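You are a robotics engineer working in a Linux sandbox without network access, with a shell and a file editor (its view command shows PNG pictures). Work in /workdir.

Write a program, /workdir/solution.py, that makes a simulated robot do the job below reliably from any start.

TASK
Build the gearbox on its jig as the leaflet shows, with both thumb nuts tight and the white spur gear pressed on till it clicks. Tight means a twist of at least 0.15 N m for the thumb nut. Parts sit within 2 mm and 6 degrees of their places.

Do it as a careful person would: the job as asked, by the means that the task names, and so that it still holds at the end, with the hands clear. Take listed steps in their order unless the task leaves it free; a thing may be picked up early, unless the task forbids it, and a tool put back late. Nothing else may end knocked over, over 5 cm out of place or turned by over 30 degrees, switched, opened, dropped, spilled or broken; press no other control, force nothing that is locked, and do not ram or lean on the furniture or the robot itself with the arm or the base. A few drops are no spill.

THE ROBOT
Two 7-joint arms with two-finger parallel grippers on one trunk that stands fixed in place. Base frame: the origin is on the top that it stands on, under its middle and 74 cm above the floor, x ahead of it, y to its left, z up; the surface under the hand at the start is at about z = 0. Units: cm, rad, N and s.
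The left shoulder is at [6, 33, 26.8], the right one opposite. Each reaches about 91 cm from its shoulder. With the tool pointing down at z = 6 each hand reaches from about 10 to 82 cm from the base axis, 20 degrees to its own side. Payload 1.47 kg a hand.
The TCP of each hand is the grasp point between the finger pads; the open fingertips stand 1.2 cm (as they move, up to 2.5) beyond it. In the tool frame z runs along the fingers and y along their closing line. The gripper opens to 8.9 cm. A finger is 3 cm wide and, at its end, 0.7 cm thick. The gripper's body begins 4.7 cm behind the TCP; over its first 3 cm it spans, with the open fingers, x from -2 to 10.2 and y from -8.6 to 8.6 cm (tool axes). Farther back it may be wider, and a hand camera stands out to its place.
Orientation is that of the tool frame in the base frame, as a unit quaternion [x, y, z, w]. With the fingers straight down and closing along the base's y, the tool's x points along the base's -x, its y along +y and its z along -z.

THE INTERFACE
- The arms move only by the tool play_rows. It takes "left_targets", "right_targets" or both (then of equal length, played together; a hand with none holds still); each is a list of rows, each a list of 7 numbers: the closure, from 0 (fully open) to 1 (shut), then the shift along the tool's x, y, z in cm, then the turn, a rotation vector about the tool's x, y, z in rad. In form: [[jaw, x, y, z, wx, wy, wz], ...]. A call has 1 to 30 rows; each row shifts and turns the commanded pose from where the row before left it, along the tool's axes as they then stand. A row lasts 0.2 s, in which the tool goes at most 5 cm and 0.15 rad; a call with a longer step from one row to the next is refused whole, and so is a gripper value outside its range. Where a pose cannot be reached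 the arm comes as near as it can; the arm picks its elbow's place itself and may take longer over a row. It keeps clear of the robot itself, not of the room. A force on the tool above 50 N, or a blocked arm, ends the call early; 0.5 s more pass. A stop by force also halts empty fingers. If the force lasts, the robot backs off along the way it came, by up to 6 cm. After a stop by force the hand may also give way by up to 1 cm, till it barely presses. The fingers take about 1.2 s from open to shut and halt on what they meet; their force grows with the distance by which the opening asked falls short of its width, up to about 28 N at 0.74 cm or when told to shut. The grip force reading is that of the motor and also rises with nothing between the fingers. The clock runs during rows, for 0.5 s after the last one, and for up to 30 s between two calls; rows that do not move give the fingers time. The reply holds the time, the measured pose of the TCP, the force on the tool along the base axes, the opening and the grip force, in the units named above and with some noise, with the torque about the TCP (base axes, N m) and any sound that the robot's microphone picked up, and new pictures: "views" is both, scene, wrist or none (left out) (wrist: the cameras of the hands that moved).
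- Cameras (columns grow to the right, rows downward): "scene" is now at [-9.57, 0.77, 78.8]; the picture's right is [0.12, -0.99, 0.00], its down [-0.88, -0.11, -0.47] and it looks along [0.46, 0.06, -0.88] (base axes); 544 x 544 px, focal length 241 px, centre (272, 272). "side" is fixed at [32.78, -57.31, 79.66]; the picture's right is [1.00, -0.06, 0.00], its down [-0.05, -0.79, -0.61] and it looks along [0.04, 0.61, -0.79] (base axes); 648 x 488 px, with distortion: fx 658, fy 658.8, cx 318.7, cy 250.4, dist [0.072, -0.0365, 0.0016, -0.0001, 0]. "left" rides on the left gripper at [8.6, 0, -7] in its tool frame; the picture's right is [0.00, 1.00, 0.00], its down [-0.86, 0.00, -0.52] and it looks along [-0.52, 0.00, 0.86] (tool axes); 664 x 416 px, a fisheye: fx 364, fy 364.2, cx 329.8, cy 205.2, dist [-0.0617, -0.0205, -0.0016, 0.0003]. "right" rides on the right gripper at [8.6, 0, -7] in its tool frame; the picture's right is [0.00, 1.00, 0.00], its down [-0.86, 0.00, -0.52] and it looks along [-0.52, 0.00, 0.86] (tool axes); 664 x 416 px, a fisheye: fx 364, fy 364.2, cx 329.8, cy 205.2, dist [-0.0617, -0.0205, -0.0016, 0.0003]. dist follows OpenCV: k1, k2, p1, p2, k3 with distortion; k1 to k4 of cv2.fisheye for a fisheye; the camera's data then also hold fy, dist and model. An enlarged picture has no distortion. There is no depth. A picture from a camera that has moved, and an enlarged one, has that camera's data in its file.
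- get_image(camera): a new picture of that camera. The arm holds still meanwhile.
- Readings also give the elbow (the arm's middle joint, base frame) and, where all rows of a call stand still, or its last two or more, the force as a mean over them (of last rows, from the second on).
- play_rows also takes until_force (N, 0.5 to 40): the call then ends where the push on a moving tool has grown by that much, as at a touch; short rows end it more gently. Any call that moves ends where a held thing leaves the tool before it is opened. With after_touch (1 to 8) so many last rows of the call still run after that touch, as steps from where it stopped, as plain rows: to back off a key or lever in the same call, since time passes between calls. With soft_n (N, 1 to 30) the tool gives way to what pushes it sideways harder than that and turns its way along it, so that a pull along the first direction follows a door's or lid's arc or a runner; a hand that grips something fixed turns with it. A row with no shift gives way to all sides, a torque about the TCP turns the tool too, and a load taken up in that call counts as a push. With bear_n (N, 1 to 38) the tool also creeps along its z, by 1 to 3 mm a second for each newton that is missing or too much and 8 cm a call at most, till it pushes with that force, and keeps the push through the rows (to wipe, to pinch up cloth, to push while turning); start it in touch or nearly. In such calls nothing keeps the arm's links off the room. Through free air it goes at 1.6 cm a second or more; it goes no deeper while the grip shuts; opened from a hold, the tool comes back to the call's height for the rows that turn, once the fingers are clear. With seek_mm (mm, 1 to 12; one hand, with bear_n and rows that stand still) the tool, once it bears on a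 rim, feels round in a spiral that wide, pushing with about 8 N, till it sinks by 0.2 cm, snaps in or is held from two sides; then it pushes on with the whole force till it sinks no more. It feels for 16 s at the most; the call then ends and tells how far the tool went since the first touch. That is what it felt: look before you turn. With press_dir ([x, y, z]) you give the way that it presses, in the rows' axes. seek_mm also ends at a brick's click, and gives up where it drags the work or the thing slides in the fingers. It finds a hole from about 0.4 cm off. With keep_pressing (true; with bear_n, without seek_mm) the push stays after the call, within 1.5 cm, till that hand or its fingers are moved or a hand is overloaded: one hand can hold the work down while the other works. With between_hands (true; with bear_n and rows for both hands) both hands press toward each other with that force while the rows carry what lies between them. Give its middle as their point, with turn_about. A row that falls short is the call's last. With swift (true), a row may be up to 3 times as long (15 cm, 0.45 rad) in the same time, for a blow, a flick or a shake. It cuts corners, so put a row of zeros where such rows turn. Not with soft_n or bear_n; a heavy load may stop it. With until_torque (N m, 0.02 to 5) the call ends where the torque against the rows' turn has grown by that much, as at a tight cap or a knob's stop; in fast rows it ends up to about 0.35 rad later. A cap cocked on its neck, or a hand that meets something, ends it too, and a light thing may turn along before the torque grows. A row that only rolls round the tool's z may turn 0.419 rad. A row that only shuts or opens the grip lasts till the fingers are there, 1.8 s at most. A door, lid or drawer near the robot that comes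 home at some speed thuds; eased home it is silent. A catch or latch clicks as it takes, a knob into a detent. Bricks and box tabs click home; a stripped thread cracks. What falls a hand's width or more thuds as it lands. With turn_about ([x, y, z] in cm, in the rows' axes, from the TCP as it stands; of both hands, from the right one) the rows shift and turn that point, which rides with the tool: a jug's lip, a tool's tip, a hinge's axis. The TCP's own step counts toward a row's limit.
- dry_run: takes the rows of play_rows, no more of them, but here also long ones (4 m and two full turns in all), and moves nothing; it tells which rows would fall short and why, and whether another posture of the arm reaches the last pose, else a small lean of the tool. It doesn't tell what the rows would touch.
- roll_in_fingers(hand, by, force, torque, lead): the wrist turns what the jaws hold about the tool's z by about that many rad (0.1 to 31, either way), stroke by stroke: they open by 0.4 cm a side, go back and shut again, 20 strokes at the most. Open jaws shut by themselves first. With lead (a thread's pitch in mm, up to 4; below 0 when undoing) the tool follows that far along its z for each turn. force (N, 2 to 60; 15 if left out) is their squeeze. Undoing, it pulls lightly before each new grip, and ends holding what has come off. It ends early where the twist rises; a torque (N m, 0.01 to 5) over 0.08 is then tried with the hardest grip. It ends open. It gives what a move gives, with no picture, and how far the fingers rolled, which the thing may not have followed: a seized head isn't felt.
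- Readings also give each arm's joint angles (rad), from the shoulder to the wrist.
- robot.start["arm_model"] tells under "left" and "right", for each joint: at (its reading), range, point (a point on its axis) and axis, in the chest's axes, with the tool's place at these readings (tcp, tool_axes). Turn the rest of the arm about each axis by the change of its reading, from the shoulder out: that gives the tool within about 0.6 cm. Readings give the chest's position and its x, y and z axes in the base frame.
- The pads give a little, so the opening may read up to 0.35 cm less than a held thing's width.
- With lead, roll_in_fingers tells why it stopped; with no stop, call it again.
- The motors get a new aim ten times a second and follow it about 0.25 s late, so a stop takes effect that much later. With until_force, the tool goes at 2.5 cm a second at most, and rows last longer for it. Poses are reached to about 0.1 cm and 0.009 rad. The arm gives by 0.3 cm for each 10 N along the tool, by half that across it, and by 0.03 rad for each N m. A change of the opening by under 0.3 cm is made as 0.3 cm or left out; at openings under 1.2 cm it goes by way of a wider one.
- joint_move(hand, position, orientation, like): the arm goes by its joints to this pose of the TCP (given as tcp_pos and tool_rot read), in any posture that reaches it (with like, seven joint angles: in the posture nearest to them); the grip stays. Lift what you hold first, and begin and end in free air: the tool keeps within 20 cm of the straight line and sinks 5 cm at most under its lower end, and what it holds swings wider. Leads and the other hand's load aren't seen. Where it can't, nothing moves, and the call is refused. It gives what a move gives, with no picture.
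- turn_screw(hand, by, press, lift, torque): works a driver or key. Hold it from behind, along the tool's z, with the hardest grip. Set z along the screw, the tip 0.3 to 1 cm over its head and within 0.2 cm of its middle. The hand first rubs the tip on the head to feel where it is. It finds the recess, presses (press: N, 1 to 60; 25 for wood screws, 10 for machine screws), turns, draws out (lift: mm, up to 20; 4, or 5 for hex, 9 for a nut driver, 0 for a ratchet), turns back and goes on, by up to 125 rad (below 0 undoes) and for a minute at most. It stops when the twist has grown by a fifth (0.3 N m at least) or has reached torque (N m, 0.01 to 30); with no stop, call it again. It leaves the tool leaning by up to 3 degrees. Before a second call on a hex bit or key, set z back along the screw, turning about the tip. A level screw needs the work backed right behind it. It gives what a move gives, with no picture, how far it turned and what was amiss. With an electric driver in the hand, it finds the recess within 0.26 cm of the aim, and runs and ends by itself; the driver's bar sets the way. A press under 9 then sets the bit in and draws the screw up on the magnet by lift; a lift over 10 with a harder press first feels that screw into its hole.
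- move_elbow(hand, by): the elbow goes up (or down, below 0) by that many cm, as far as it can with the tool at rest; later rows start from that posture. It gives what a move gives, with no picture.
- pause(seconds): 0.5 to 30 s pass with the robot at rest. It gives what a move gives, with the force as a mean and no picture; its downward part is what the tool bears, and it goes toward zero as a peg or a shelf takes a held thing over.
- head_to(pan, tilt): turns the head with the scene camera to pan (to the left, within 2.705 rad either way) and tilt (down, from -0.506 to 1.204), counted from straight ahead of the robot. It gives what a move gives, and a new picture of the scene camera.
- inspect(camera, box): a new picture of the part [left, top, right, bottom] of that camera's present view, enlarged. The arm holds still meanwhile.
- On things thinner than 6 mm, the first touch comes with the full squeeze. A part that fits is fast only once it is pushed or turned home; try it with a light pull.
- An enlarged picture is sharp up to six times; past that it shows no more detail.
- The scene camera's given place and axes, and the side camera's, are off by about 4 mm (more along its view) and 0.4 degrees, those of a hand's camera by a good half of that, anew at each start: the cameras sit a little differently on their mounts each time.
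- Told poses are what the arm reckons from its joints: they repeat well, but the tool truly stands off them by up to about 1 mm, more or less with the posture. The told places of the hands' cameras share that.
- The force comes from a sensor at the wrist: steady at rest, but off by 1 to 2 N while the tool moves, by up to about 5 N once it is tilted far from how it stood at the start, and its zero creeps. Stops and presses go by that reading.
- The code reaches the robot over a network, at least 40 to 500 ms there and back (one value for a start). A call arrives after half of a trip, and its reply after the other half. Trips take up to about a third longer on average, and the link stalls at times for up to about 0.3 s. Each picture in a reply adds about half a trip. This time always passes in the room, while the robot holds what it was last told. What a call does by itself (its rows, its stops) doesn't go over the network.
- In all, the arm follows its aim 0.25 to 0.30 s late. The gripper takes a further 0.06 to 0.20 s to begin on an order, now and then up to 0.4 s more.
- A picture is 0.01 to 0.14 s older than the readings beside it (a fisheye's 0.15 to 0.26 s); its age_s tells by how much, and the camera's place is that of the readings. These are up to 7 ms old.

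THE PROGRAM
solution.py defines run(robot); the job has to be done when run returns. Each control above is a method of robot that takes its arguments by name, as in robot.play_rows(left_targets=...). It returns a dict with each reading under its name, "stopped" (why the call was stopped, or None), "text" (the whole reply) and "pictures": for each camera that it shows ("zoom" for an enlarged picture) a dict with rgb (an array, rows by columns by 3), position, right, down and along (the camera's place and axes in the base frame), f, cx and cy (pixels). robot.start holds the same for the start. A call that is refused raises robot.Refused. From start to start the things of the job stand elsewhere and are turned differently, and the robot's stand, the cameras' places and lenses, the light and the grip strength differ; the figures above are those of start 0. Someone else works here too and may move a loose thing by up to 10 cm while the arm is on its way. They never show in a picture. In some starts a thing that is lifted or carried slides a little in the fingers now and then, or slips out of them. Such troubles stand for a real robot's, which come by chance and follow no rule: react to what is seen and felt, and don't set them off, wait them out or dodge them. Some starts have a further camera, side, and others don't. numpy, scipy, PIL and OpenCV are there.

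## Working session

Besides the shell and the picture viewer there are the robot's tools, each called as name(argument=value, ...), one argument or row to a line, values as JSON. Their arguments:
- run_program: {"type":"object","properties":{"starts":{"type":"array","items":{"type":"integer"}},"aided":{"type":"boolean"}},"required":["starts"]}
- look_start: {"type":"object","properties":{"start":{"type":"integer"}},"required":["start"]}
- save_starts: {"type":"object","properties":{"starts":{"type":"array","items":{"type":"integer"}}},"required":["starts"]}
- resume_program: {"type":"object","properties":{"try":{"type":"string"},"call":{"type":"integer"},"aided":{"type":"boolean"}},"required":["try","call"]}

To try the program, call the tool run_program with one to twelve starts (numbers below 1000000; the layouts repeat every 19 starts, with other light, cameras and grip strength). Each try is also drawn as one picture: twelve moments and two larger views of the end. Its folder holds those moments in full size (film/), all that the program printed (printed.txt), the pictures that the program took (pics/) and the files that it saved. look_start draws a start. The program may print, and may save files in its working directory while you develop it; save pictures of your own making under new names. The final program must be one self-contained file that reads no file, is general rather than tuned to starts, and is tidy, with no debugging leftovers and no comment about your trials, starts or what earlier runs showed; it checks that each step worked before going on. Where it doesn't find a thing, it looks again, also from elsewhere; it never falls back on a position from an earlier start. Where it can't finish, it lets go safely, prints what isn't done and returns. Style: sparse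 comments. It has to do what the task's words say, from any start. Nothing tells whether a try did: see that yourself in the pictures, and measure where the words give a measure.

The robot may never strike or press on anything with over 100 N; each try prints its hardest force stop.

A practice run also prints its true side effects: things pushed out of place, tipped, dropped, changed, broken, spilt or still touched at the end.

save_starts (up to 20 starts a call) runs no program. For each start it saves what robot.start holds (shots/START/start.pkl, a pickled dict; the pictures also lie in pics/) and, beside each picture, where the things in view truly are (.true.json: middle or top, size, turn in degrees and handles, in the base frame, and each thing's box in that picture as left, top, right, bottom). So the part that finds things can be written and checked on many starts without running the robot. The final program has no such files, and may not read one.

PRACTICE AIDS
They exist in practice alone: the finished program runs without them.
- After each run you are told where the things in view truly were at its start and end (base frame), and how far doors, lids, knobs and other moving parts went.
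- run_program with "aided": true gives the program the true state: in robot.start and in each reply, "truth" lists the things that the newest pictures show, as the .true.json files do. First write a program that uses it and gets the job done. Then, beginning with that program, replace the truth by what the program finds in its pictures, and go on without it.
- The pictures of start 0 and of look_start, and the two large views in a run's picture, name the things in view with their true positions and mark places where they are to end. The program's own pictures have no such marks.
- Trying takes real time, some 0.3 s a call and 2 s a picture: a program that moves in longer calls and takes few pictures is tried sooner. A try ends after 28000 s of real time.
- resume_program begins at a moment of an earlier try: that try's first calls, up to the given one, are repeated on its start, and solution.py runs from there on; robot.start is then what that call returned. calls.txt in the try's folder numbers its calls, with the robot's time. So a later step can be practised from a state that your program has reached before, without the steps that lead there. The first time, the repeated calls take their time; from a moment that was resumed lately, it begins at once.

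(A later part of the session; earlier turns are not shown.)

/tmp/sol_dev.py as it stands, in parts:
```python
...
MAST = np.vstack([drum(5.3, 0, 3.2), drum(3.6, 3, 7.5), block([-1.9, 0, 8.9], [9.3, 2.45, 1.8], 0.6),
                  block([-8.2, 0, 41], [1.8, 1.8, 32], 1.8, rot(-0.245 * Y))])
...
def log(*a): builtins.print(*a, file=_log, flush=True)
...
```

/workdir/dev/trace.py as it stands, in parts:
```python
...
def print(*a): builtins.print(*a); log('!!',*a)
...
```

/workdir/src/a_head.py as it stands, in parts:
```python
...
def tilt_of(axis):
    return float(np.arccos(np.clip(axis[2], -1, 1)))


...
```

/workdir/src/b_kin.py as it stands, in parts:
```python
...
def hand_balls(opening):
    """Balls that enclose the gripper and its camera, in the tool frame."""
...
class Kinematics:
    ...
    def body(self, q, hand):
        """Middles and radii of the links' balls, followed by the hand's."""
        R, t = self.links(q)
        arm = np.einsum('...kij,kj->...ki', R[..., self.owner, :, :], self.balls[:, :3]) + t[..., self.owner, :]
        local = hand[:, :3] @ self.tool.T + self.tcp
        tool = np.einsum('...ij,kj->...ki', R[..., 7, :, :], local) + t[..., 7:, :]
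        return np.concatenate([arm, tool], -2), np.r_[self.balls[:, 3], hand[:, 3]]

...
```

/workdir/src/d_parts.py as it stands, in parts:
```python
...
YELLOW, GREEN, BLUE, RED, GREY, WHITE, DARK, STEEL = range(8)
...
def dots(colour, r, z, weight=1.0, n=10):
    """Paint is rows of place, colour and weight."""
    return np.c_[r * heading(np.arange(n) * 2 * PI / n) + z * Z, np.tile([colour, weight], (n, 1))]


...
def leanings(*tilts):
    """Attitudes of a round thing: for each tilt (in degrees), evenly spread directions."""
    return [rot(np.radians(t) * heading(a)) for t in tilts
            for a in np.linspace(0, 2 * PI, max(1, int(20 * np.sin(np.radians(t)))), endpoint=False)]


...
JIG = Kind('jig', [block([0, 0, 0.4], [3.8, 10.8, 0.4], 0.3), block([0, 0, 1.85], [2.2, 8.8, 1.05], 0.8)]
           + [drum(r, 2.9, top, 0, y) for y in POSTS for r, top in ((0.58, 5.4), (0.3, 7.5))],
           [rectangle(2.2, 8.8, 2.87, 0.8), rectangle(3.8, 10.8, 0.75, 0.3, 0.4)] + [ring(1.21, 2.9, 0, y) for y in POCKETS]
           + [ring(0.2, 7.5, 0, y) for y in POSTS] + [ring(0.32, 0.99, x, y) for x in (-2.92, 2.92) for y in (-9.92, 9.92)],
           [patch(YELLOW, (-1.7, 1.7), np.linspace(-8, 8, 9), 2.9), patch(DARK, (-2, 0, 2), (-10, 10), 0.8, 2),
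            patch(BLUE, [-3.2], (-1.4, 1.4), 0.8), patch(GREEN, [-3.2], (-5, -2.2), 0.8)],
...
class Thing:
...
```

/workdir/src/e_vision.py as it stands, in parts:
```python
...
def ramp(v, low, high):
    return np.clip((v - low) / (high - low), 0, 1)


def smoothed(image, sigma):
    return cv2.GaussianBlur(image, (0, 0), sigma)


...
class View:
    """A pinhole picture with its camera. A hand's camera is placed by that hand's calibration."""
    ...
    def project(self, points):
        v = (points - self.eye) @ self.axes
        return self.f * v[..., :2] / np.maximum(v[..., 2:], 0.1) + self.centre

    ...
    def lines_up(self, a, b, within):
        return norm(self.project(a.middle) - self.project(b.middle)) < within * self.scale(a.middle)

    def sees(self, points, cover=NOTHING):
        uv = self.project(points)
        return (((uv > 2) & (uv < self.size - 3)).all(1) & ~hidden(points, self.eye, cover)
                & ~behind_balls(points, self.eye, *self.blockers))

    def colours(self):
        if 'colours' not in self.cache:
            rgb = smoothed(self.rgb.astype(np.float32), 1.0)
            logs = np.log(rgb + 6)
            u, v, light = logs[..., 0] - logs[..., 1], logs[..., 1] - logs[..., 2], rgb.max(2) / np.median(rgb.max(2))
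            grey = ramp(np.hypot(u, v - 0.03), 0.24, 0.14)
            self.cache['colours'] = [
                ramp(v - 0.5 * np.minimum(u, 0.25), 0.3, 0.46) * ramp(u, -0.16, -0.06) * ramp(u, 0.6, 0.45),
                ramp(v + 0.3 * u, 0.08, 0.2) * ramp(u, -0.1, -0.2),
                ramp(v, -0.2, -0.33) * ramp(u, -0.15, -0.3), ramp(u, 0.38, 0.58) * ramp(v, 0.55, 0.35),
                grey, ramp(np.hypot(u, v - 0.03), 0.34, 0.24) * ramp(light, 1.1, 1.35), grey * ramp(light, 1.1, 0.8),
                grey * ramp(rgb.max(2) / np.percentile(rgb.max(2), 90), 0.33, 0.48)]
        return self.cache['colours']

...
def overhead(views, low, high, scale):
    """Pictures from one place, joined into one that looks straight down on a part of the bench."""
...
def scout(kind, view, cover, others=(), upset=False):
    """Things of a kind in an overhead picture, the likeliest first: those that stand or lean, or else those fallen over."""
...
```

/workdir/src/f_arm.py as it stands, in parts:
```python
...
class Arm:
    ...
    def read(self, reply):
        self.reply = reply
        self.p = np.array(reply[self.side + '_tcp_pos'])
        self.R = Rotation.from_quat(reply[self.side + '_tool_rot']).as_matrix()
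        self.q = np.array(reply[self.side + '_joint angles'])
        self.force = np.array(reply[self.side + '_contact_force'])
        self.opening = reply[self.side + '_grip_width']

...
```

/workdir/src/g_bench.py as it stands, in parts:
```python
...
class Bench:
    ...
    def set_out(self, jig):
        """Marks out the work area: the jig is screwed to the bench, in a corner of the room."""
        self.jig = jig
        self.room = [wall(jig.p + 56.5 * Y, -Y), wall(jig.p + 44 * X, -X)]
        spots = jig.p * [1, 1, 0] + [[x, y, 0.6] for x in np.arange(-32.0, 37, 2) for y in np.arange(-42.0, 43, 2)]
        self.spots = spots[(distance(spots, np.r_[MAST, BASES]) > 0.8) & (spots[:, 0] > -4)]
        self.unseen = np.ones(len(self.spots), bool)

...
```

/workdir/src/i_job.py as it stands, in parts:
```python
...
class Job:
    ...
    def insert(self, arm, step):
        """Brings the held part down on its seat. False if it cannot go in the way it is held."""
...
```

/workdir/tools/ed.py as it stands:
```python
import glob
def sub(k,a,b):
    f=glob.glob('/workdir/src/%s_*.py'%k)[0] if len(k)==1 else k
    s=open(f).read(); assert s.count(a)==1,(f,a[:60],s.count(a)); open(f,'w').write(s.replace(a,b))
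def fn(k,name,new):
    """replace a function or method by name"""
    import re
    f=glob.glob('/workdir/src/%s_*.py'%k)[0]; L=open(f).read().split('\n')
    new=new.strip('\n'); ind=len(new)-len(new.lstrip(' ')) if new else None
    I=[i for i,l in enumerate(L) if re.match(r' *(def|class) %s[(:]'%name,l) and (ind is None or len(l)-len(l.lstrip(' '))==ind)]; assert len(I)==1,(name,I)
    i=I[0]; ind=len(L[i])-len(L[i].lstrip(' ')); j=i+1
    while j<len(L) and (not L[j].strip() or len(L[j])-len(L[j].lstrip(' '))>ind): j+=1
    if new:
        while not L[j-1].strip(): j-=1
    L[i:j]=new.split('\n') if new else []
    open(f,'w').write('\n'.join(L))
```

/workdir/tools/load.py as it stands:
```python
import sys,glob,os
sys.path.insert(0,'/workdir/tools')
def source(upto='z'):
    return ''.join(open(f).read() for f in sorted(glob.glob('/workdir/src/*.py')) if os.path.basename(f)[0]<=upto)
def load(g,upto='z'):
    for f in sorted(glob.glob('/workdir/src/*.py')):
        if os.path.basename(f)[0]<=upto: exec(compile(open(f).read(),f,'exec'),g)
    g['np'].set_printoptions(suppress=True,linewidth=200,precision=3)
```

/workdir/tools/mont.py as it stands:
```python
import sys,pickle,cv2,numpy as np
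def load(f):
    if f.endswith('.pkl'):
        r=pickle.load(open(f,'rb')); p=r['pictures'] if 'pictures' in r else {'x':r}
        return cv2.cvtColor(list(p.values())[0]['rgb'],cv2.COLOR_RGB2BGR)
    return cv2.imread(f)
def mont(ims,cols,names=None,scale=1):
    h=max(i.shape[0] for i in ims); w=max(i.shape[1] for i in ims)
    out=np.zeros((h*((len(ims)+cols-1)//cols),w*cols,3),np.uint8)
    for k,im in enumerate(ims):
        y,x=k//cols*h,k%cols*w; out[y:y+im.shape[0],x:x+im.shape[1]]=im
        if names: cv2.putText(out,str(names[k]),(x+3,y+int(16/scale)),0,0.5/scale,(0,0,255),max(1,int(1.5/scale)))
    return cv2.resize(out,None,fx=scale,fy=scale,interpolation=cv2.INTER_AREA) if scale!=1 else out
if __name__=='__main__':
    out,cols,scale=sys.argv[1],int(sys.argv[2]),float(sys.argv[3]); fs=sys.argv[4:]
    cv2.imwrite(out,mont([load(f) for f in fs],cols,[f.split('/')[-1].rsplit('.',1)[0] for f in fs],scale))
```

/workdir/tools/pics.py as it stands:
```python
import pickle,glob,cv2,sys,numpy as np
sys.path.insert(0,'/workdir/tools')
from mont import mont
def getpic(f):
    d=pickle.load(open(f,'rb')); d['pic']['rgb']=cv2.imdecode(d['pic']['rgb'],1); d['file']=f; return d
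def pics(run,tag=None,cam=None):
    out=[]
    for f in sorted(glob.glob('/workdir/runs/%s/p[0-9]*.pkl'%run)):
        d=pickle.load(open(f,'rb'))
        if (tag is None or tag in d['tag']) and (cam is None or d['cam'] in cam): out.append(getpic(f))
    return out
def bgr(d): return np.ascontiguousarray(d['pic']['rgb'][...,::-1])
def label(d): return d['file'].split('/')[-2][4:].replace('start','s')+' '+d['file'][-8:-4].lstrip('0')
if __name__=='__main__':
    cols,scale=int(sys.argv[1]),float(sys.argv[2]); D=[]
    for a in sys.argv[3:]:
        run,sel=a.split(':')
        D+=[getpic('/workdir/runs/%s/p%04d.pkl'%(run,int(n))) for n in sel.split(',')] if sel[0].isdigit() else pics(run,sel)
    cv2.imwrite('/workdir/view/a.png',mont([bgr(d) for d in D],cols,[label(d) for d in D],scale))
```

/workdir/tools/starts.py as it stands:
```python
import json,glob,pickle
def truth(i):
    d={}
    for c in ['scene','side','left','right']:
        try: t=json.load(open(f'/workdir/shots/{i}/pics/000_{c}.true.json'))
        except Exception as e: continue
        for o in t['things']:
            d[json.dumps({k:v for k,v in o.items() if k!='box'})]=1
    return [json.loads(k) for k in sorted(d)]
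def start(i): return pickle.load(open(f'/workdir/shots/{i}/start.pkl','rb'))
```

```bash
cd /workdir; sed -n 1,160p src/d_parts.py; cat tools/off.py; cat dev/dbg.py | head -60; ls tools; ls runs | tr '\n' ' '
```

```text
# ---------------------------------------------------------------- what the things look like

YELLOW, GREEN, BLUE, RED, GREY, WHITE, DARK, STEEL = range(8)


def ring(r, z, x=0.0, y=0.0, weight=1.0, pitch=0.2):
    """Edges are rows of place, direction and weight."""
    a = np.linspace(0, 2 * PI, max(12, int(2 * PI * r / pitch)), endpoint=False)
    return np.c_[r * heading(a) + [x, y, z], heading(a + PI / 2), np.full(len(a), weight)]


def edge(a, b, weight=1.0, pitch=0.3):
    a, b = np.array(a, float), np.array(b, float)
    n = int(norm(b - a) / pitch) + 1
    return np.c_[a + (np.arange(n)[:, None] + 0.5) / n * (b - a), np.tile(np.r_[unit(b - a), weight], (n, 1))]


def rectangle(x, y, z, corner=0.0, weight=1.0, pitch=0.5):
    a, b = x - corner, y - corner
    sides = [edge([s * x, -b, z], [s * x, b, z], weight, pitch) for s in (-1, 1)]
    sides += [edge([-a, s * y, z], [a, s * y, z], weight, pitch / 2) for s in (-1, 1)]
    if corner > 0.5:
        arcs = ring(corner, z, weight=weight, pitch=pitch / 2)[1:]
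        arcs[:, :2] += np.sign(arcs[:, :2]) * [a, b]
        sides.append(arcs)
    return np.vstack(sides)


def around(edges, n):
    turns = rot(np.arange(n)[:, None] * 2 * PI / n * Z)
    return np.vstack([np.c_[edges[:, :3] @ R.T, edges[:, 3:6] @ R.T, edges[:, 6]] for R in turns])


def teeth(n, tip, z0, z1, pitch=0.5):
    root, waist = tip - 0.325, tip - 0.17
    tooth = [edge([tip - 0.02, 0, z0 + 0.1], [tip - 0.02, 0, z1 - 0.1], 0.5, pitch)]
    for z in (z0, z1):
        for s in (-1, 1):
            tooth += [edge([root, s * 0.113, z], [waist, s * 0.105, z], 0.6), edge([waist, s * 0.11, z], [tip, s * 0.035, z])]
        tooth.append(np.r_[root * heading(PI / n) + z * Z, heading(PI / n + PI / 2), 1][None])
    return around(np.vstack(tooth), n)


def dots(colour, r, z, weight=1.0, n=10):
    """Paint is rows of place, colour and weight."""
    return np.c_[r * heading(np.arange(n) * 2 * PI / n) + z * Z, np.tile([colour, weight], (n, 1))]


def patch(colour, xs, ys, z, weight=1.0):
    return np.array([[x, y, z, colour, weight] for x in xs for y in ys])


def shaft_edges(top):
    rims = [ring(0.26, z) for z in (0, top)] + [ring(0.4, z) for z in (0.14, top - 0.14)]
    return np.vstack(rims + [ring(0.6, 2.88), ring(0.6, 0.62, weight=0.5)])


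def leanings(*tilts):
    """Attitudes of a round thing: for each tilt (in degrees), evenly spread directions."""
    return [rot(np.radians(t) * heading(a)) for t in tilts
            for a in np.linspace(0, 2 * PI, max(1, int(20 * np.sin(np.radians(t)))), endpoint=False)]


def turnings(span, step):
    return [rot(a * Z) for a in np.radians(np.arange(-span, span, step))]


class Kind:
    """A sort of thing in its own axes: z along its axis, the origin under its foot."""

    def __init__(self, name, solids, edges, paint, attitudes, halo=(), pattern=(), period=0.0, smooth=(), grain=0.14):
        self.name, self.solids, self.attitudes, self.grain = name, np.vstack(solids), attitudes, grain
        self.edges, self.paint = np.vstack(edges), np.vstack(paint)
        self.halo = np.vstack([np.zeros((0, 5)), *halo]) * [1, 1, 1, 1, -1]
        self.pattern, self.period = np.vstack([np.zeros((0, 7)), *pattern]), period
        self.smooth = self.solids[list(smooth)]
        self.height = (self.solids[:, 2] + self.solids[:, 5]).max()
        self.middle = self.height / 2 * Z
        self.size = norm(np.r_[self.edges, self.pattern][:, :3] - self.middle).max()
        self.round = not self.solids[:, :2].any() and np.allclose(self.solids[:, 3], self.solids[:, 6])

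    def sides(self, eye):
        """The outlines of the smooth cylinders as seen from a point."""
        lines = [np.zeros((0, 7))]
        for x, y, z, r, _, half in self.smooth[:, :6]:
            to = eye[:2] - [x, y]
            for s in (-1, 1) if norm(to) > 3 * r else ():
                at = r * heading(np.arctan2(to[1], to[0]) + s * np.arccos(r / norm(to))) + [x, y, z]
                lines.append(edge(at - (half - 0.1) * Z, at + (half - 0.1) * Z, 0.8, 0.2))
        return np.vstack(lines)

    def depth(self, R):
        """How far the thing reaches below its middle."""
        up, s = R[2], self.solids
        flat = (s[:, 3:5] - s[:, 6:7]) @ np.abs(up[:2]) + s[:, 6] * norm(up[:2])
        return (flat + s[:, 5] * abs(up[2]) - (s[:, :3] - self.middle) @ up).max()


def shafted_gear(name, colour, z0, z1, pinion=False):
    solids, edges = [drum(0.4, 0, 4.2), drum(0.61, 0.6, 2.9), drum(2.69, z0, z1)], [shaft_edges(4.2)]
    paint = [dots(colour, r, z) for r in (1.3, 2.2) for z in (z0, z1)] + [dots(colour, 2.69, (z0 + z1) / 2)]
    if pinion:
        solids.append(drum(1.19, 0.7, z0))
        edges.append(around(edge([1.18, 0, 0.8], [1.18, 0, z0 - 0.1], 0.6), 28))
        paint += [dots(colour, 1.19, 1.0, 2), dots(colour, 0.8, 0.7)]
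    return Kind(name, solids, edges, paint,
                leanings(0, 19, 37, 55, 125, 143, 161, 180), [dots(colour, 2.95, z, n=16) for z in (z0 - 0.15, z1 + 0.15)],
                [teeth(34, 2.7, z0, z1)], 2 * PI / 34, (0, 1), 0.17)


POCKETS, POSTS = (-3.6, 0.0, 3.6), (-7.6, 7.6)
JIG = Kind('jig', [block([0, 0, 0.4], [3.8, 10.8, 0.4], 0.3), block([0, 0, 1.85], [2.2, 8.8, 1.05], 0.8)]
           + [drum(r, 2.9, top, 0, y) for y in POSTS for r, top in ((0.58, 5.4), (0.3, 7.5))],
           [rectangle(2.2, 8.8, 2.87, 0.8), rectangle(3.8, 10.8, 0.75, 0.3, 0.4)] + [ring(1.21, 2.9, 0, y) for y in POCKETS]
           + [ring(0.2, 7.5, 0, y) for y in POSTS] + [ring(0.32, 0.99, x, y) for x in (-2.92, 2.92) for y in (-9.92, 9.92)],
           [patch(YELLOW, (-1.7, 1.7), np.linspace(-8, 8, 9), 2.9), patch(DARK, (-2, 0, 2), (-10, 10), 0.8, 2),
            patch(BLUE, [-3.2], (-1.4, 1.4), 0.8), patch(GREEN, [-3.2], (-5, -2.2), 0.8)],
           turnings(180, 4), smooth=(3, 5), grain=0.3)
PLATE = Kind('top plate', [block([0, 0, 0.45], [2.2, 8.8, 0.45], 0.8)],
             [rectangle(2.2, 8.8, z, 0.8) for z in (0.02, 0.88)] + [ring(1.14, 0.87, 0, y) for y in POCKETS]
             + [ring(0.67, 0, 0, y) for y in POCKETS] + [ring(0.34, z, 0, y) for y in POSTS for z in (0, 0.9)],
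             [patch(YELLOW, (-1.7, 1.7), np.linspace(-8, 8, 9), z) for z in (0, 0.9)],
             turnings(90, 4) + [R @ rot(PI * Y) for R in turnings(90, 4)],
             [patch(YELLOW, (-2.9, 2.9), np.linspace(-8, 8, 7), 0.45), patch(YELLOW, (-1, 1), (-9.5, 9.5), 0.45)], grain=0.25)
BEARING = Kind('bearing', [drum(1.1, 0, 0.7)],
               [ring(r, z, pitch=0.13) for r in (0.59, 0.91) for z in (0, 0.7)] + [ring(1.09, z, weight=0.5) for z in (0.05, 0.65)],
               [dots(RED, 0.75, z, n=14) for z in (0, 0.7)], leanings(0, 25, 50, 90), smooth=[0], grain=0.1)
NUT = Kind('thumb nut', [drum(0.98, 0, 1.2)],
           [ring(r, z, pitch=0.13) for r in (0.425, 0.94) for z in (0, 1.2)] + [ring(0.33, z, weight=0.5) for z in (0.02, 1.18)],
           [dots(YELLOW, 0.7, z) for z in (0, 1.2)], leanings(0, 25, 50, 90), [dots(YELLOW, 1.25, z, 0.7) for z in (0, 1.2)],
           smooth=[0], grain=0.11)
OUTPUT = shafted_gear('output gear', GREEN, 0.8, 1.6)
IDLER = shafted_gear('idler gear', BLUE, 1.75, 2.6, pinion=True)
INPUT = Kind('input gear', [drum(0.4, 0, 5.2), drum(0.61, 0.6, 2.9), drum(1.19, 1.7, 2.7)], [shaft_edges(5.2)],
             [dots(GREY, 0.75, z, 0.4) for z in (1.7, 2.7)] + [dots(STEEL, 0.4, z, 0.2) for z in (0.3, 3.4, 4.1, 4.8)]
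             + [dots(STEEL, 0.61, 1.1, 0.3), dots(STEEL, 1.19, 2.2, 0.4)], leanings(0, 19, 37, 55, 72, 90, 108, 125, 143, 161, 180),
             (), [teeth(14, 1.19, 1.7, 2.7, 0.17)], 2 * PI / 14, (0, 1), 0.12)
SPUR = Kind('spur gear', [drum(0.85, 0, 1.6), drum(2.36, 0, 0.6)],
            [ring(0.76, 1.6), ring(0.85, 1.5, weight=0.6), *(ring(2.15, z, weight=0.4) for z in (0, 0.6)),
             *(around(edge([2.17, 0, z], [2.35, 0, z], 0.4), 46) for z in (0, 0.6))],
            [dots(GREY, r, z) for r in (0.95, 2.0) for z in (0, 0.6)] + [dots(GREY, 0.4, 1.6, n=4)],
            leanings(0, 19, 37, 143, 161, 180), [dots(GREY, 2.7, z, 0.5) for z in (0, 0.6)],
            [around(ring(0.385, z, 1.46), 6) for z in (0, 0.6)], PI / 3, [0], 0.15)
BLOCK = Kind('gear block', [block([0, 0, 0.6], [6.6, 6.6, 0.6])], [rectangle(6.6, 6.6, 1.2)],
             [patch(GREY, (-5.5, -2, 2, 5.5), (-5.5, -2, 2, 5.5), 1.2)], turnings(45, 5),
             [patch(GREY, (-7.6, 7.6), (-4, 0, 4), 0), patch(GREY, (-4, 0, 4), (-7.6, 7.6), 0)], grain=0.35)
BOARD_SHOULDERS = 1.32
BOARD = Kind('bearing board', [block([0, 0, 0.25], [4.2, 6.7, 0.25])] + [drum(0.75, 0, 1.25, x, y) for x in (-2.4, 2.4) for y in (-4.8, 0, 4.8)],
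             [rectangle(4.2, 6.7, 0.5)], [patch(GREY, [0], np.linspace(-6, 6, 7), 0.5), patch(GREY, (-3.3, 3.3), (-2.4, 2.4), 0.5)],
             turnings(90, 5), [patch(GREY, (-5.2, 5.2), (-4, 0, 4), 0), patch(GREY, (-2, 2), (-7.7, 7.7), 0)], grain=0.35)
SLOPE = rot(0.48 * Y)
LEAFLET = Kind('leaflet', [block(SLOPE @ [0.3, 0, 14.85], [14.85, 21, 0.3], 0, SLOPE @ rot(PI / 2 * Y)), block([15.5, 0, 11], [4, 21, 11])],
               [edge(SLOPE @ a, SLOPE @ b, pitch=1) for a, b in
                [([0, -21, z], [0, 21, z]) for z in (0, 29.7)] + [([0, y, 0], [0, y, 29.7]) for y in (-21, 21)]],
               [np.c_[SLOPE[:, 2] * z + y * Y[None], WHITE, 1] for z in (1, 8, 15, 22, 28) for y in np.linspace(-20, 20, 9)], [],
               [patch(WHITE, [-2], np.linspace(-18, 18, 9), 0), patch(WHITE, [3], (-24, 24), 5), patch(WHITE, [8], (-24, 24), 14)])


import sys,os,time; sys.path.insert(0,'/workdir/tools')
from load import load; load(globals(),'f')
from pics import *
JIGS={0:(29.5,6),1:(24.5,31),2:(29.5,36),3:(19.5,1),4:(24.5,1),5:(29.5,-4),8:(29.5,-4),11:(24.5,-9),12:(29.5,-4),13:(29.5,-4),16:(19.5,1)}
class FakeArm:
    camera=Arm.camera
    def __init__(s): s.mount=np.zeros(6)
def mkview(d,arms):
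    if d['cam']=='scene': v=View(d['pic'])
    else:
        a=arms.setdefault(d['cam'],FakeArm()); a.p=np.array(d['last'][d['cam']+'_tcp_pos']); v=View(d['pic'],a)
    v.d=d; return v
def draw(v,things,cover=NOTHING,crop=None,size=400,col=(255,0,255)):
    im=np.ascontiguousarray(v.rgb[...,::-1]); k=1; o=np.zeros(2)
    if crop:
        c=v.project(things[0].middle); h=crop*v.scale(things[0].middle); k=size/2/h; o=c-h
        im=cv2.warpAffine(im,np.array([[k,0,-o[0]*k],[0,k,-o[1]*k]]),(size,size),flags=cv2.INTER_CUBIC)
        im=np.clip(im*(200/max(np.percentile(im,97),1)),0,255).astype(np.uint8)
    for t in things:
        e,_,p=t.features(v,cover); P=e[:,:3]@t.R.T+t.p; T=e[:,3:6]@t.R.T
        for a,b in zip(v.project(P-0.035*T),v.project(P+0.035*T)):
            cv2.line(im,tuple(((a-o)*k*8).astype(int).tolist()),tuple(((b-o)*k*8).astype(int).tolist()),col,1,cv2.LINE_AA,3)
    return im
def runs(pat): return [os.path.basename(r) for r in sorted(glob.glob('/workdir/runs/'+pat))]
def layout(run): return int(run.split('start')[1])%19

# ---- development only
import builtins, pickle, time, traceback
np.set_printoptions(suppress=True, linewidth=200, precision=2)
_log = open('log.txt', 'w')
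def log(*a): builtins.print(*a, file=_log, flush=True)
def extra(r):
    return [l[:150] for l in r['text'].split('\n') if not l.startswith(('time','left_','right_','chest','head pan')) and 'joints allow' not in l]
class Spy:
    def __init__(s, robot): s.robot=robot; s.start=robot.start; s.Refused=robot.Refused; s.n=0; s.last=robot.start; s.truth=robot.start.get('truth',[]); s.tag=''
    def __getattr__(s, name):
        def call(**k):
            t=time.time()
            try: r=getattr(s.robot,name)(**k)
            except s.Refused as e:
                log('   REFUSED',name,str(e)[:200],np.round(k.get('like',0),2)); raise
            s.n+=1
            if 'truth' in r and r['truth']: s.truth=r['truth']
            if 'time' in r and 'right_tcp_pos' in r: s.last=r
            if name in('inspect','get_image'):
                pic=dict(list(r['pictures'].values())[0]); pic['rgb']=cv2.imencode('.png',pic['rgb'])[1]
                pickle.dump(dict(pic=pic,cam=k['camera'],last={a:b for a,b in s.last.items() if a not in('pictures','arm_model')},truth=r.get('truth'),tag=s.tag),open('p%04d.pkl'%s.n,'wb'))
                log('   [%d] pic'%s.n,k['camera'],s.tag)
            elif name=='joint_move':
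                q=np.array(r[k['hand']+'_joint angles']); log('   [%d] t%.0f jm'%(s.n,r['time']),k['hand'][0],np.array(k['position']),q,*(['OFF',np.array(k['like'])] if np.abs(q-k['like']).max()>0.05 else []),*extra(r))
            elif name!='dry_run':
                h='left' if 'left_targets' in k or k.get('hand')=='left' else 'right'
                log('   [%d] t%.0f'%(s.n,r['time']),name[:5],h[0],np.array(r[h+'_tcp_pos']),'f',np.array(r[h+'_contact_force']),'w',r[h+'_grip_width'],{a:b for a,b in k.items() if 'targets' not in a and a not in('hand','press_dir','turn_about')} or '',*[e.replace('the force on the tool changed by as much as was asked; the commanded pose now lies on the row','force')[:110] for e in extra(r)])
            return r
        return call
bins.py
build.sh
ed.py
far.py
fits.py
geo.py
holds.py
lg
load.py
m.py
mont.py
off.py
pics.py
plan.py
scores.py
selfc.py
selfc2.py
starts.py
stowtest.py
top.py
track.py
002_start0 003_start0 004_start0 005_start0 006_start0 007_start0 008_start0 009_start0 010_start0 011_start0 012_start1 012_start11 012_start13 013_start1 013_start12 013_start16 013_start2 013_start3 013_start4 013_start5 013_start8 014_start0 015_start0 016_start0 017_start0 017_start1 017_start12 017_start3 018_start1 019_start1 020_start0 021_start0 021_start1 021_start13 021_start3 022_start3 023_start3 024_start1 025_start0 026_start1 027_start0 027_start1 027_start13 027_start17 028_start14 028_start16 028_start2 028_start4 028_start5 028_start7 029_start14 029_start16 029_start3 029_start7 030_start0 030_start14 030_start3 031_start10 031_start6 031_start8 031_start9 032_start11 032_start12 032_start15 032_start18 033_start20 033_start22 033_start33 033_start35 037_start22 037_start37 037_start53 037_start77 
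```

```bash
cd /workdir; grep -n 'absorb' runs/037_start22/log.txt | head -4 | cut -c1-600; grep -n 'locate: spur' runs/037_start22/log.txt | head -3; cat tools/far.py; cat tools/scores.py; sed -n 160,222p src/d_parts.py
```

```text
54: absorb: gear [16,-19,0.6:1.43 32,-39,0.6:1.17] beari[20,22,0.6:1.47 18,-20,0.6:1.11] top p[33,-0,0.4:1.48] idler[25,-3,2.1:1.01] outpu[14,-5,2.1:0.99] spur [12,-17,2.0:0.73 26,-37,2.5:0.73] beari[19,24,1.6:1.35 16,18,1.6:1.35 21,19,1.6:1.34 15,23,1.6:1.34 25,21,1.6:1.33 24,25,1.6:1.31] thumb[33,12,0.7:1.34 31,30,0.6:1.27] input[10,-17,3.7:0.62 1,-31,2.6:0.61] unseen 177 (22.1s)
281: absorb: gear [16,-19,0.6:1.43 32,-39,0.6:1.21] beari[20,22,0.6:1.48 18,-20,0.6:1.11] top p[33,-0,0.4:1.48] idler[] outpu[] spur [26,-37,2.5:0.78 2,-31,2.0:0.72] beari[19,24,1.6:1.35 15,23,1.6:1.34 24,25,1.7:1.29] thumb[33,12,0.7:1.31 31,30,0.6:1.27] input[12,3,1.2:0.71 0,-30,1.2:0.68] unseen 190 (25.2s)
686: absorb: gear [16,-19,0.6:1.43 32,-39,0.6:1.21] beari[20,22,0.6:1.48 18,-20,0.6:1.11] top p[] idler[] outpu[] spur [26,-37,2.5:0.74 2,-31,2.0:0.72] beari[] thumb[] input[] unseen 204 (9.9s)
704: absorb: gear [16,-19,0.6:1.43 32,-39,0.6:1.21] beari[20,22,0.6:1.48 18,-20,0.6:1.11] top p[] idler[] outpu[] spur [2,-31,2.0:0.72 12,-16,2.3:0.70] beari[] thumb[] input[] unseen 171 (6.0s)
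691: locate: spur [ 27.83 -40.45   2.52] t117 s0.57 TRUE d[ 15.83 -23.95   0.52] t0 (3.2s)
697: locate: spur [ 27.74 -40.77   1.88] t122 s0.55 TRUE d[ 15.74 -24.27  -0.12] t0 (3.6s)
700: locate: spur [ 25.12 -40.53   2.88] t125 s0.40 TRUE d[ 13.12 -24.03   0.88] t0 (3.3s)
import re,sys,glob,numpy as np
n=0
for f in sorted(glob.glob('/workdir/runs/%s/log.txt'%sys.argv[1])):
    for l in open(f):
        A=[np.array(x.split(),float) for x in re.findall(r'\[([-0-9. e]+)\]',l)] if ' jm ' in l else []; A=[a for a in A if len(a)==7]
        n+=' jm ' in l
        if len(A)>1 and np.abs(A[0]-A[1]).max()>0.35 or 'REFUSED' in l: print(f[14:-8],re.sub(' +',' ',l).strip()[:170])
print(n,'hops')
import re,sys,glob,numpy as np
from collections import defaultdict
for tag in sys.argv[2:]:
    D=defaultdict(lambda:([],[],[]))
    for f in glob.glob('/workdir/runs/%s/log.txt'%sys.argv[1]):
        for l in open(f):
            m=re.search(tag+r': .*?(\w+ ?\w*)\[[^]]*\] t(\d+) s([-\d.]+) TRUE d\[([^]]*)\]',l)
            if m:
                d=np.array(m[4].split(),float); ok=np.linalg.norm(d)<0.7
                D[m[1][-5:]][0 if ok else 1].append(float(m[3]))
                if ok: D[m[1][-5:]][2].append(np.abs(d))
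    print(tag)
    for k,(a,b,d) in D.items(): print('  ',k,len(a),'true',sorted(a)[:5],'false',sorted(b)[-4:],'err95',np.round(np.percentile(d,95,axis=0),2) if d else '')

class Thing:
    def __init__(self, kind, p, R=np.eye(3), score=0.0):
        self.kind, self.p, self.R, self.score = kind, np.array(p, float), R, score

    @property
    def middle(self):
        return self.p + self.R @ self.kind.middle

    @property
    def axis(self):
        return self.R[:, 2]

    def solids(self):
        return moved(self.kind.solids, self.p, self.R)

    def shifted(self, shift, turn=np.zeros(3), spin=0.0):
        R = rot(turn) @ self.R @ rot(spin * Z)
        return Thing(self.kind, self.middle + shift - R @ self.kind.middle, R, self.score)

    def carried(self, p, R):
        return Thing(self.kind, p + R @ self.p, R @ self.R, self.score)

    def relative(self, p, R):
        return Thing(self.kind, (self.p - p) @ R, R.T @ self.R, self.score)

    def levelled(self):
        """The thing set upright, if it nearly is."""
        return self.shifted(0, np.cross(self.axis, Z)) if tilt_of(self.axis) < (0.06 if self.kind.round else 0.12) else self

    def features(self, view, cover=None):
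        """The edges that a camera sees, which of them spin with the thing, and its paint; in its own axes."""
        kind, eye = self.kind, (view.eye - self.p) @ self.R
        edges = np.vstack([kind.pattern, kind.edges, kind.sides(eye)])
        halo = kind.halo[~hidden(kind.halo[:, :3], 2 * kind.halo[:, :3] - eye, kind.solids, -0.15)]
        paint = np.r_[kind.paint, halo]
        if kind is INPUT:  # Bare steel looks grey only where it mirrors the ceiling.
            paint = paint[distance(paint[:, :3] + 0.1 * self.R[2], kind.solids) > 0.07]
        points = np.r_[edges[:, :3], paint[:, :3]]
        seen = ~hidden(points, eye, kind.solids)
        if cover is not None:
            seen &= view.sees(points @ self.R.T + self.p, cover)
        spins = np.arange(len(edges)) < len(kind.pattern)
        edges[spins & (edges[:, 5] == 0), 6] *= np.clip((unit(eye - kind.middle)[2] / 0.75) ** 2, 0.1, 1)
        return edges[seen[:len(edges)]], spins[seen[:len(edges)]], paint[seen[len(edges):]]

    def sunk(self, solids):
        """How deep the thing is inside some solids, on average."""
        balls = self.balls()
        return np.maximum(balls[:, 3] - distance(balls[:, :3], solids), 0).mean()

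    def balls(self):
        """Balls that fill the thing, to keep it clear of others."""
        balls = []
        for x, y, z, hx, hy, hz, r in self.kind.solids[:, :7]:
            if hy <= hz:
                balls.append(chain([x, y, z - hz + hx], [x, y, z + hz - hx], int(hz / hx) + 1, hx))
            elif hx == hy:
                balls.append(np.c_[ring(hx - hz, z, pitch=2 * hz)[:, :3], np.full(len(ring(hx - hz, z, pitch=2 * hz)), hz)])
            else:
                balls += [chain([s * (hx - hz), hz - hy, z], [s * (hx - hz), hy - hz, z], 13, hz) for s in (-1, 1)]
        balls = np.vstack(balls)
        return np.c_[balls[:, :3] @ self.R.T + self.p, balls[:, 3]]
```

```bash
cd /workdir; python3 tools/scores.py '0[23]*' locate sharpen; cat > /tmp/t.py <<'E'
import sys,pickle,numpy as np; sys.path.insert(0,'/workdir/tools')
from starts import truth
from collections import defaultdict
J=pickle.load(open('/workdir/dev/jigs.pkl','rb')); D=defaultdict(list)
for i in range(79):
    for o in truth(i):
        d=np.array(o['centre'][:2])-J[i%19]
        if np.abs(d).max()<60: D[o['name']].append([*d,o['centre'][2],o['tilt']])
for k,v in D.items():
    v=np.array(v); print(k,len(v),v.min(0).round(1),v.max(0).round(1))
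print(sorted(set((round(a[2],1),a[3]) for a in D['spur gear'])))
E
python3 /tmp/t.py; grep -h 'locate: spur' runs/0[23]*/log.txt | sed -E 's/ +/ /g; s/.*\] t([0-9]+) s([-0-9.]+) TRUE d\[ ?([^]]*)\] t([0-9]+).*/\1 \2 \3 \4/' | awk '{d=sqrt($3*$3+$4*$4); printf "%s:t%s/%s:%s ", (d<0.7?"T":"F"),$1,$6,$2}'
```

```text
locate
   beari 225 true [0.64, 0.75, 0.76, 0.77, 0.79] false [0.35, 0.35, 0.38, 0.87] err95 [0.12 0.16 0.11]
   outpu 35 true [0.69, 0.69, 0.69, 0.73, 0.73] false [0.27] err95 [0.11 0.1  0.15]
   idler 32 true [0.71, 0.71, 0.71, 0.72, 0.72] false [] err95 [0.09 0.11 0.12]
   input 60 true [0.31, 0.36, 0.55, 0.56, 0.6] false [0.55, 0.57, 0.6, 0.6] err95 [0.2  0.17 0.31]
   top p 48 true [0.82, 0.83, 0.84, 0.85, 0.86] false [0.34] err95 [0.15 0.13 0.15]
   thumb 76 true [0.7, 0.74, 0.75, 0.76, 0.76] false [] err95 [0.12 0.15 0.11]
   spur  54 true [0.61, 0.62, 0.62, 0.63, 0.63] false [0.57, 0.57, 0.57, 0.58] err95 [0.11 0.13 0.18]
sharpen
   beari 208 true [0.69, 0.72, 0.74, 0.75, 0.76] false [0.87] err95 [0.11 0.12 0.18]
   outpu 33 true [0.66, 0.68, 0.72, 0.72, 0.73] false [0.06] err95 [0.11 0.13 0.13]
   idler 32 true [0.67, 0.68, 0.73, 0.74, 0.74] false [] err95 [0.09 0.09 0.13]
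   input 47 true [0.51, 0.57, 0.57, 0.57, 0.59] false [] err95 [0.1  0.11 0.2 ]
   top p 42 true [0.92, 0.93, 0.93, 0.94, 0.94] false [] err95 [0.09 0.1  0.06]
   thumb 57 true [0.71, 0.72, 0.73, 0.73, 0.74] false [0.59] err95 [0.11 0.12 0.13]
   spur  49 true [0.45, 0.46, 0.48, 0.59, 0.6] false [0.18, 0.3] err95 [0.08 0.16 0.15]
bearing board 60 [-11.9  10.6   0.8   0. ] [10.6 24.8  0.8  0. ]
gear block 68 [ -7.5 -25.1   0.6   0. ] [  9.4 -20.    0.6   0. ]
gearbox bearing 474 [-16.9   7.8   1.7   0. ] [15.7 29.2  1.7  0. ]
gearbox leaflet 70 [27.4 -7.3 13.3  0. ] [32.9  8.7 13.3  0. ]
idler gear 79 [-19.7 -28.6   1.8   0. ] [18.5  9.9  2.1 38. ]
input gear 79 [-22.3 -29.4   2.3   0. ] [24.7 14.9  3.4 36. ]
output gear 79 [-20.9 -28.1   2.1   0. ] [17.6  7.9  2.1 20. ]
spur gear 79 [-11.1 -29.    0.8   0. ] [16.1 -2.3  2.  22. ]
thumb nut 158 [-18.4 -28.9   0.6   0. ] [19.1 34.6  0.6  0. ]
top plate 79 [-16.9  -4.3   0.5   0. ] [15.6 24.7  0.5  0. ]
clamp nut 7 [ 10.5 -44.    0.6   0. ] [ 10.5 -44.    0.6   0. ]
light bar 13 [ 16.  -41.    1.1   0. ] [ 16.  -41.    1.1   0. ]
sand board 19 [ -0.5 -42.9   1.7   0. ] [ -0.5 -37.1   1.7   0. ]
[(0.8, 0), (1.3, 12), (1.3, 14), (1.4, 14), (1.4, 16), (1.5, 19), (1.6, 21), (1.6, 22), (2.0, 0)]
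T:t0/0:0.63 F:t82/0:0.36 T:t0/0:0.75 T:t1/0:0.74 T:t1/0:0.67 T:t0/0:0.69 T:t1/0:0.69 T:t0/0:0.70 T:t23/22:0.70 T:t21/21:0.68 F:t8/0:0.29 T:t0/0:0.70 F:t73/0:0.45 T:t0/0:0.71 T:t12/12:0.71 T:t12/12:0.70 T:t12/12:0.70 F:t98/0:0.37 T:t1/0:0.73 T:t0/0:0.71 T:t14/14:0.73 T:t0/0:0.69 F:t11/0:0.28 T:t1/0:0.70 T:t0/0:0.72 T:t0/0:0.72 F:t40/0:0.28 F:t46/0:0.31 T:t1/0:0.63 F:t26/0:0.20 F:t117/0:0.54 F:t105/0:0.43 F:t46/0:0.42 F:t49/0:0.36 T:t0/0:0.69 T:t1/0:0.65 T:t0/0:0.70 T:t0/0:0.69 T:t0/0:0.70 T:t0/0:0.66 T:t1/0:0.67 T:t0/0:0.72 T:t0/0:0.61 T:t0/0:0.65 T:t0/0:0.64 T:t0/0:0.66 F:t44/16:0.38 F:t19/16:0.22 F:t49/16:0.35 T:t16/16:0.69 T:t1/0:0.71 T:t0/0:0.71 T:t14/14:0.65 T:t0/0:0.68 T:t19/19:0.75 F:t28/0:0.31 F:t58/0:0.32 F:t13/0:0.27 T:t1/0:0.66 T:t0/0:0.62 T:t0/0:0.67 T:t0/0:0.71 T:t0/0:0.74 T:t0/0:0.73 F:t117/0:0.57 F:t122/0:0.55 F:t125/0:0.40 F:t118/0:0.58 F:t123/0:0.57 F:t123/0:0.54 F:t127/0:0.45 F:t117/0:0.57 F:t122/0:0.54 F:t111/0:0.51 F:t47/0:0.36 F:t82/0:0.47 F:t115/0:0.54 F:t40/0:0.41 F:t16/0:0.29 F:t46/0:0.25 F:t129/0:0.56 F:t107/0:0.49 T:t1/0:0.64 T:t0/0:0.76 T:t1/0:0.62 T:t1/0:0.63 T:t19/19:0.77 T:t0/0:0.74 T:t0/0:0.74 T:t1/0:0.73 
```

```bash
cd /workdir; cat > tools/surveys.py <<'E'
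# builds dev/surveys/START.pkl: the overhead picture of the first survey of each start
import sys,os; sys.path.insert(0,'/workdir/tools')
from load import load; load(globals())
from pics import *
import re
os.makedirs('/workdir/dev/surveys',exist_ok=True)
J=pickle.load(open('/workdir/dev/jigs.pkl','rb'))
for run in sorted(glob.glob('/workdir/runs/0[2-9]*'))[::-1]:
    i=int(run.split('start')[1]); out='/workdir/dev/surveys/%d.pkl'%i
    if os.path.exists(out) or not os.path.exists(run+'/log.txt'): continue
    L=open(run+'/log.txt').read()
    ns=[int(n) for n in re.findall(r'\[(\d+)\] pic scene survey',L)][:10]
    if len(ns)<10 or ns[-1]-ns[0]!=9 or ns[0]>80: continue
    D=[getpic(run+'/p%04d.pkl'%n) for n in ns]
    if not D[0]['truth']: continue
    class R_: Refused=KeyError
    from starts import start
    r=R_(); r.start=start(i if i<79 else i%19); job=Job(r); b=job.bench; b.set_out(Thing(JIG,[*J[i%19],0]))
    views=[View(d['pic']) for d in D]
    err=np.array(re.search(r'survey: err \[([^]]*)\]',L)[1].split(),float)
    m,rr=(np.concatenate(v) for v in zip(*(a.kin.body(a.parked,hand_balls(8.8)) for a in job.arms)))
    for v in views: v.eye+=err; v.blockers=m,rr-0.5
    o=overhead(views,b.spots.min(0),b.spots.max(0),16)
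    T={}
    for d in D:
        for t in d['truth']: T[t['name'],tuple(t['centre'])]=t
    pickle.dump((o.__dict__,list(T.values()),b.jig.p),open(out,'wb')); print(i,end=' ',flush=True)
E
python3 tools/surveys.py; cat > tools/spureval.py <<'E'
import sys,os; sys.path.insert(0,'/workdir/tools')
from load import load; load(globals())
import pickle,glob
from starts import truth
from mont import mont
def surveys():
    for f in sorted(glob.glob('/workdir/dev/surveys/*.pkl'),key=lambda f:int(os.path.basename(f)[:-4])):
        d,T,jig=pickle.load(open(f,'rb')); v=View.__new__(View); v.__dict__=d; i=int(os.path.basename(f)[:-4])
        yield i,v,T+(truth(i) if i<79 else []),jig
if __name__=='__main__':
  kind=globals()[sys.argv[1]]; ims=[];labs=[]
  for i,v,T,jig in surveys():
    c=np.array([t['centre'] for t in T if t['name']==kind.name][0]); P=Thing(kind,c-kind.middle)
    F=scout(kind,v,MAST)+(scout(kind,v,MAST,upset=True) if len(sys.argv)>2 else [])
    tr=[t.score for t in F if v.lines_up(t,P,1.5)]; fa=sorted([t for t in F if not v.lines_up(t,P,2.5)],key=lambda t:-t.score)[:2]
    print(i,'true %.2f'%max(tr+[0]),'seen',v.sees(c[None],MAST)[0],' '.join('%.2f@%.0f,%.0f/t%.0f'%(t.score,*(t.middle-jig)[:2],np.degrees(tilt_of(t.axis))) for t in fa),flush=True)
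    u=v.project(c).astype(int); ims.append(np.ascontiguousarray(v.rgb[max(u[1]-60,0):u[1]+60,max(u[0]-60,0):u[0]+60,::-1])); labs.append(str(i))
  cv2.imwrite('/workdir/view/a.png',mont(ims,9,labs,1.4))
E
time python3 tools/spureval.py SPUR up
```

```text
77 53 37 22 35 33 20 18 15 12 11 9 8 6 10 3 14 0 7 16 5 4 2 17 13 1 0 true 1.07 seen True 0.64@-1,20/t7 0.62@-27,-38/t12
1 true 1.12 seen True 0.71@6,21/t12 0.67@7,26/t14
2 true 1.17 seen True 0.77@-17,22/t18 0.65@-13,23/t32
3 true 0.73 seen True 0.71@-18,-32/t33 0.68@-4,17/t16
4 true 1.15 seen True 0.58@-12,21/t112 0.58@-23,-32/t34
5 true 1.12 seen True 0.70@-2,18/t12 0.66@-29,-28/t98
6 true 0.70 seen True 0.68@31,3/t47 0.66@-17,13/t16
7 true 1.15 seen True 0.71@-3,18/t25 0.65@8,22/t16
8 true 1.08 seen True 0.69@5,15/t41 0.65@5,20/t14
9 true 1.14 seen True 0.71@3,16/t9 0.67@-5,20/t32
10 true 0.79 seen True 0.69@1,17/t24 0.67@8,20/t26
11 true 1.15 seen True 0.70@-4,25/t31 0.70@5,21/t9
12 true 1.14 seen True 0.70@-12,24/t31 0.66@-10,28/t11
13 true 0.98 seen True 0.65@32,11/t47 0.60@2,20/t16
14 true 0.00 seen False 0.72@-29,38/t115 0.71@-16,19/t35
15 true 0.98 seen True 0.70@2,23/t16 0.65@9,18/t6
16 true 1.02 seen True 0.69@-18,-32/t36 0.65@-5,14/t13
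17 true 0.91 seen True 0.71@3,20/t19 0.66@4,25/t19
18 true 0.78 seen True 0.65@9,26/t19 0.64@-28,-36/t37
20 true 1.17 seen True 0.73@-3,27/t23 0.70@6,21/t16
22 true 0.74 seen True 0.78@6,-38/t65 0.75@-18,-32/t31
33 true 0.00 seen False 0.71@-17,19/t35 0.67@31,-3/t47
35 true 1.10 seen True 0.69@-8,18/t16 0.67@18,-36/t122
37 true 0.73 seen True 0.65@-7,-35/t23 0.65@-28,-35/t112
53 true 0.98 seen True 0.69@9,18/t8 0.65@4,27/t11
77 true 1.17 seen True 0.76@-2,27/t18 0.71@7,26/t15
real	2m59.699s
user	2m58.307s
sys	0m1.092s
```

View /workdir/view/a.png

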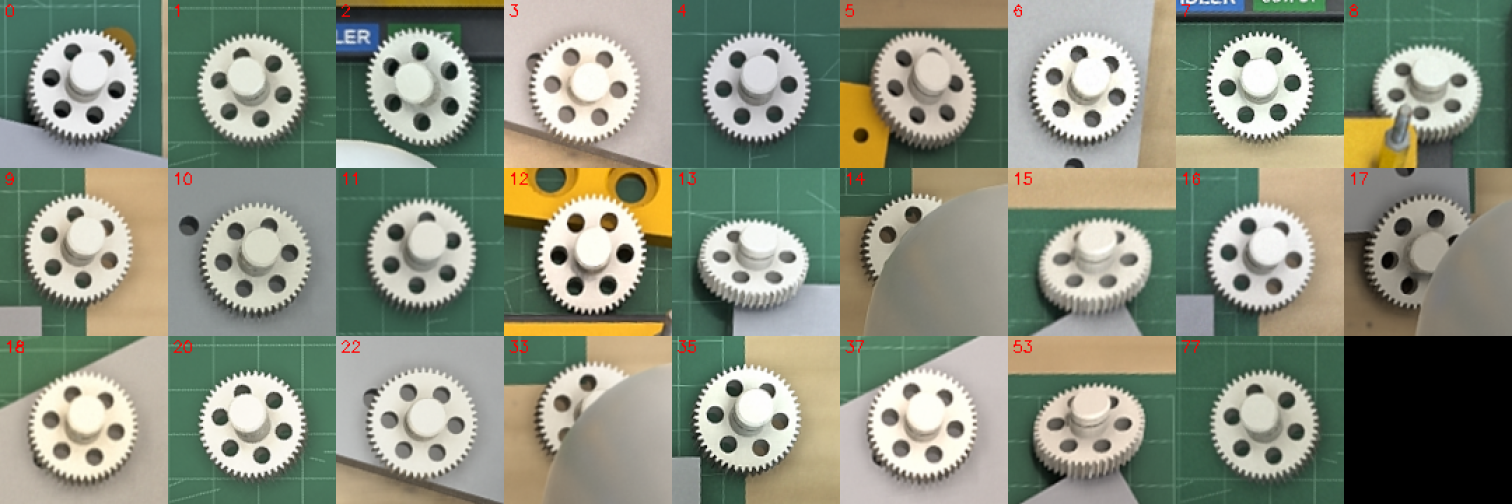

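```bash
cd /workdir; cp -r src /tmp/src_037; cat > /tmp/e.py <<'E'
exec(open('/workdir/tools/ed.py').read())
sub('d','YELLOW, GREEN, BLUE, RED, GREY, WHITE, DARK, STEEL = range(8)','YELLOW, GREEN, BLUE, RED, GREY, WHITE, DARK, STEEL, PALE = range(9)')
sub('d','''[dots(GREY, r, z) for r in (0.95, 2.0) for z in (0, 0.6)] + [dots(GREY, 0.4, 1.6, n=4)],
            leanings(0, 19, 37, 143, 161, 180), [dots(GREY, 2.7, z, 0.5) for z in (0, 0.6)],''','''[dots(PALE, r, z) for r in (0.95, 2.0) for z in (0, 0.6)] + [dots(PALE, 0.4, 1.6, n=4)],
            leanings(0, 19, 37, 143, 161, 180), [dots(PALE, 2.7, z, 0.5) for z in (0, 0.6)],''')
sub('e','''            grey = ramp(np.hypot(u, v - 0.03), 0.24, 0.14)
''','''            grey, width = ramp(np.hypot(u, v - 0.03), 0.24, 0.14), int(2.5 * self.f / self.eye[2])
            pale = rgb[..., 1] / (cv2.dilate(smoothed(rgb[..., 1] * grey, width / 25), np.ones((width, width), np.uint8)) + 1)
''')
sub('e','''                grey * ramp(rgb.max(2) / np.percentile(rgb.max(2), 90), 0.33, 0.48)]''','''                grey * ramp(rgb.max(2) / np.percentile(rgb.max(2), 90), 0.33, 0.48), grey * ramp(pale, 0.8, 0.92)]''')
E
python3 /tmp/e.py; time python3 tools/spureval.py SPUR up
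```

```text
0 true 0.95 seen True 0.55@-3,16/t41 0.54@31,5/t54
1 true 0.87 seen True 0.59@3,23/t141 0.55@4,23/t41
2 true 0.86 seen True 0.57@27,6/t35 0.51@-5,-34/t91
3 true 1.02 seen True 0.57@31,3/t141 0.52@32,3/t47
4 true 0.84 seen True 0.53@30,4/t143 0.48@30,2/t30
5 true 0.78 seen True 0.61@-7,-35/t36 0.54@32,0/t48
6 true 1.01 seen True 0.60@-8,-35/t31 0.56@-15,12/t72
7 true 1.00 seen True 0.62@-7,-35/t37 0.55@7,19/t100
8 true 0.77 seen True 0.54@33,6/t38 0.53@9,19/t46
9 true 0.91 seen True 0.56@33,8/t48 0.56@-3,21/t47
10 true 0.90 seen True 0.55@4,19/t47 0.54@31,3/t143
11 true 0.87 seen True 0.53@-1,25/t52 0.53@0,26/t31
12 true 0.88 seen True 0.56@-7,-35/t34 0.54@31,8/t37
13 true 0.76 seen True 0.55@31,5/t143 0.54@-7,-34/t37
14 true 0.00 seen False 0.65@-29,38/t114 0.57@-28,38/t63
15 true 0.65 seen True 0.64@-8,-35/t37 0.57@32,11/t140
16 true 0.88 seen True 0.58@30,1/t134 0.55@31,2/t39
17 true 0.66 seen True 0.55@28,-2/t52 0.53@10,22/t47
18 true 0.97 seen True 0.57@32,9/t139 0.56@-8,-35/t45
20 true 1.03 seen True 0.56@4,25/t65 0.56@-7,-35/t29
22 true 0.96 seen True 0.60@7,-39/t68 0.56@7,-35/t116
33 true 0.00 seen False 0.59@31,-0/t139 0.56@32,-2/t38
35 true 0.85 seen True 0.60@-19,-33/t115 0.54@12,-34/t32
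37 true 1.03 seen True 0.59@-7,-35/t33 0.55@-31,-39/t44
53 true 0.63 seen True 0.63@-7,-34/t44 0.53@29,0/t25
77 true 0.88 seen True 0.57@25,6/t124 0.55@-0,26/t112
real	2m57.278s
user	2m55.777s
sys	0m1.173s
```

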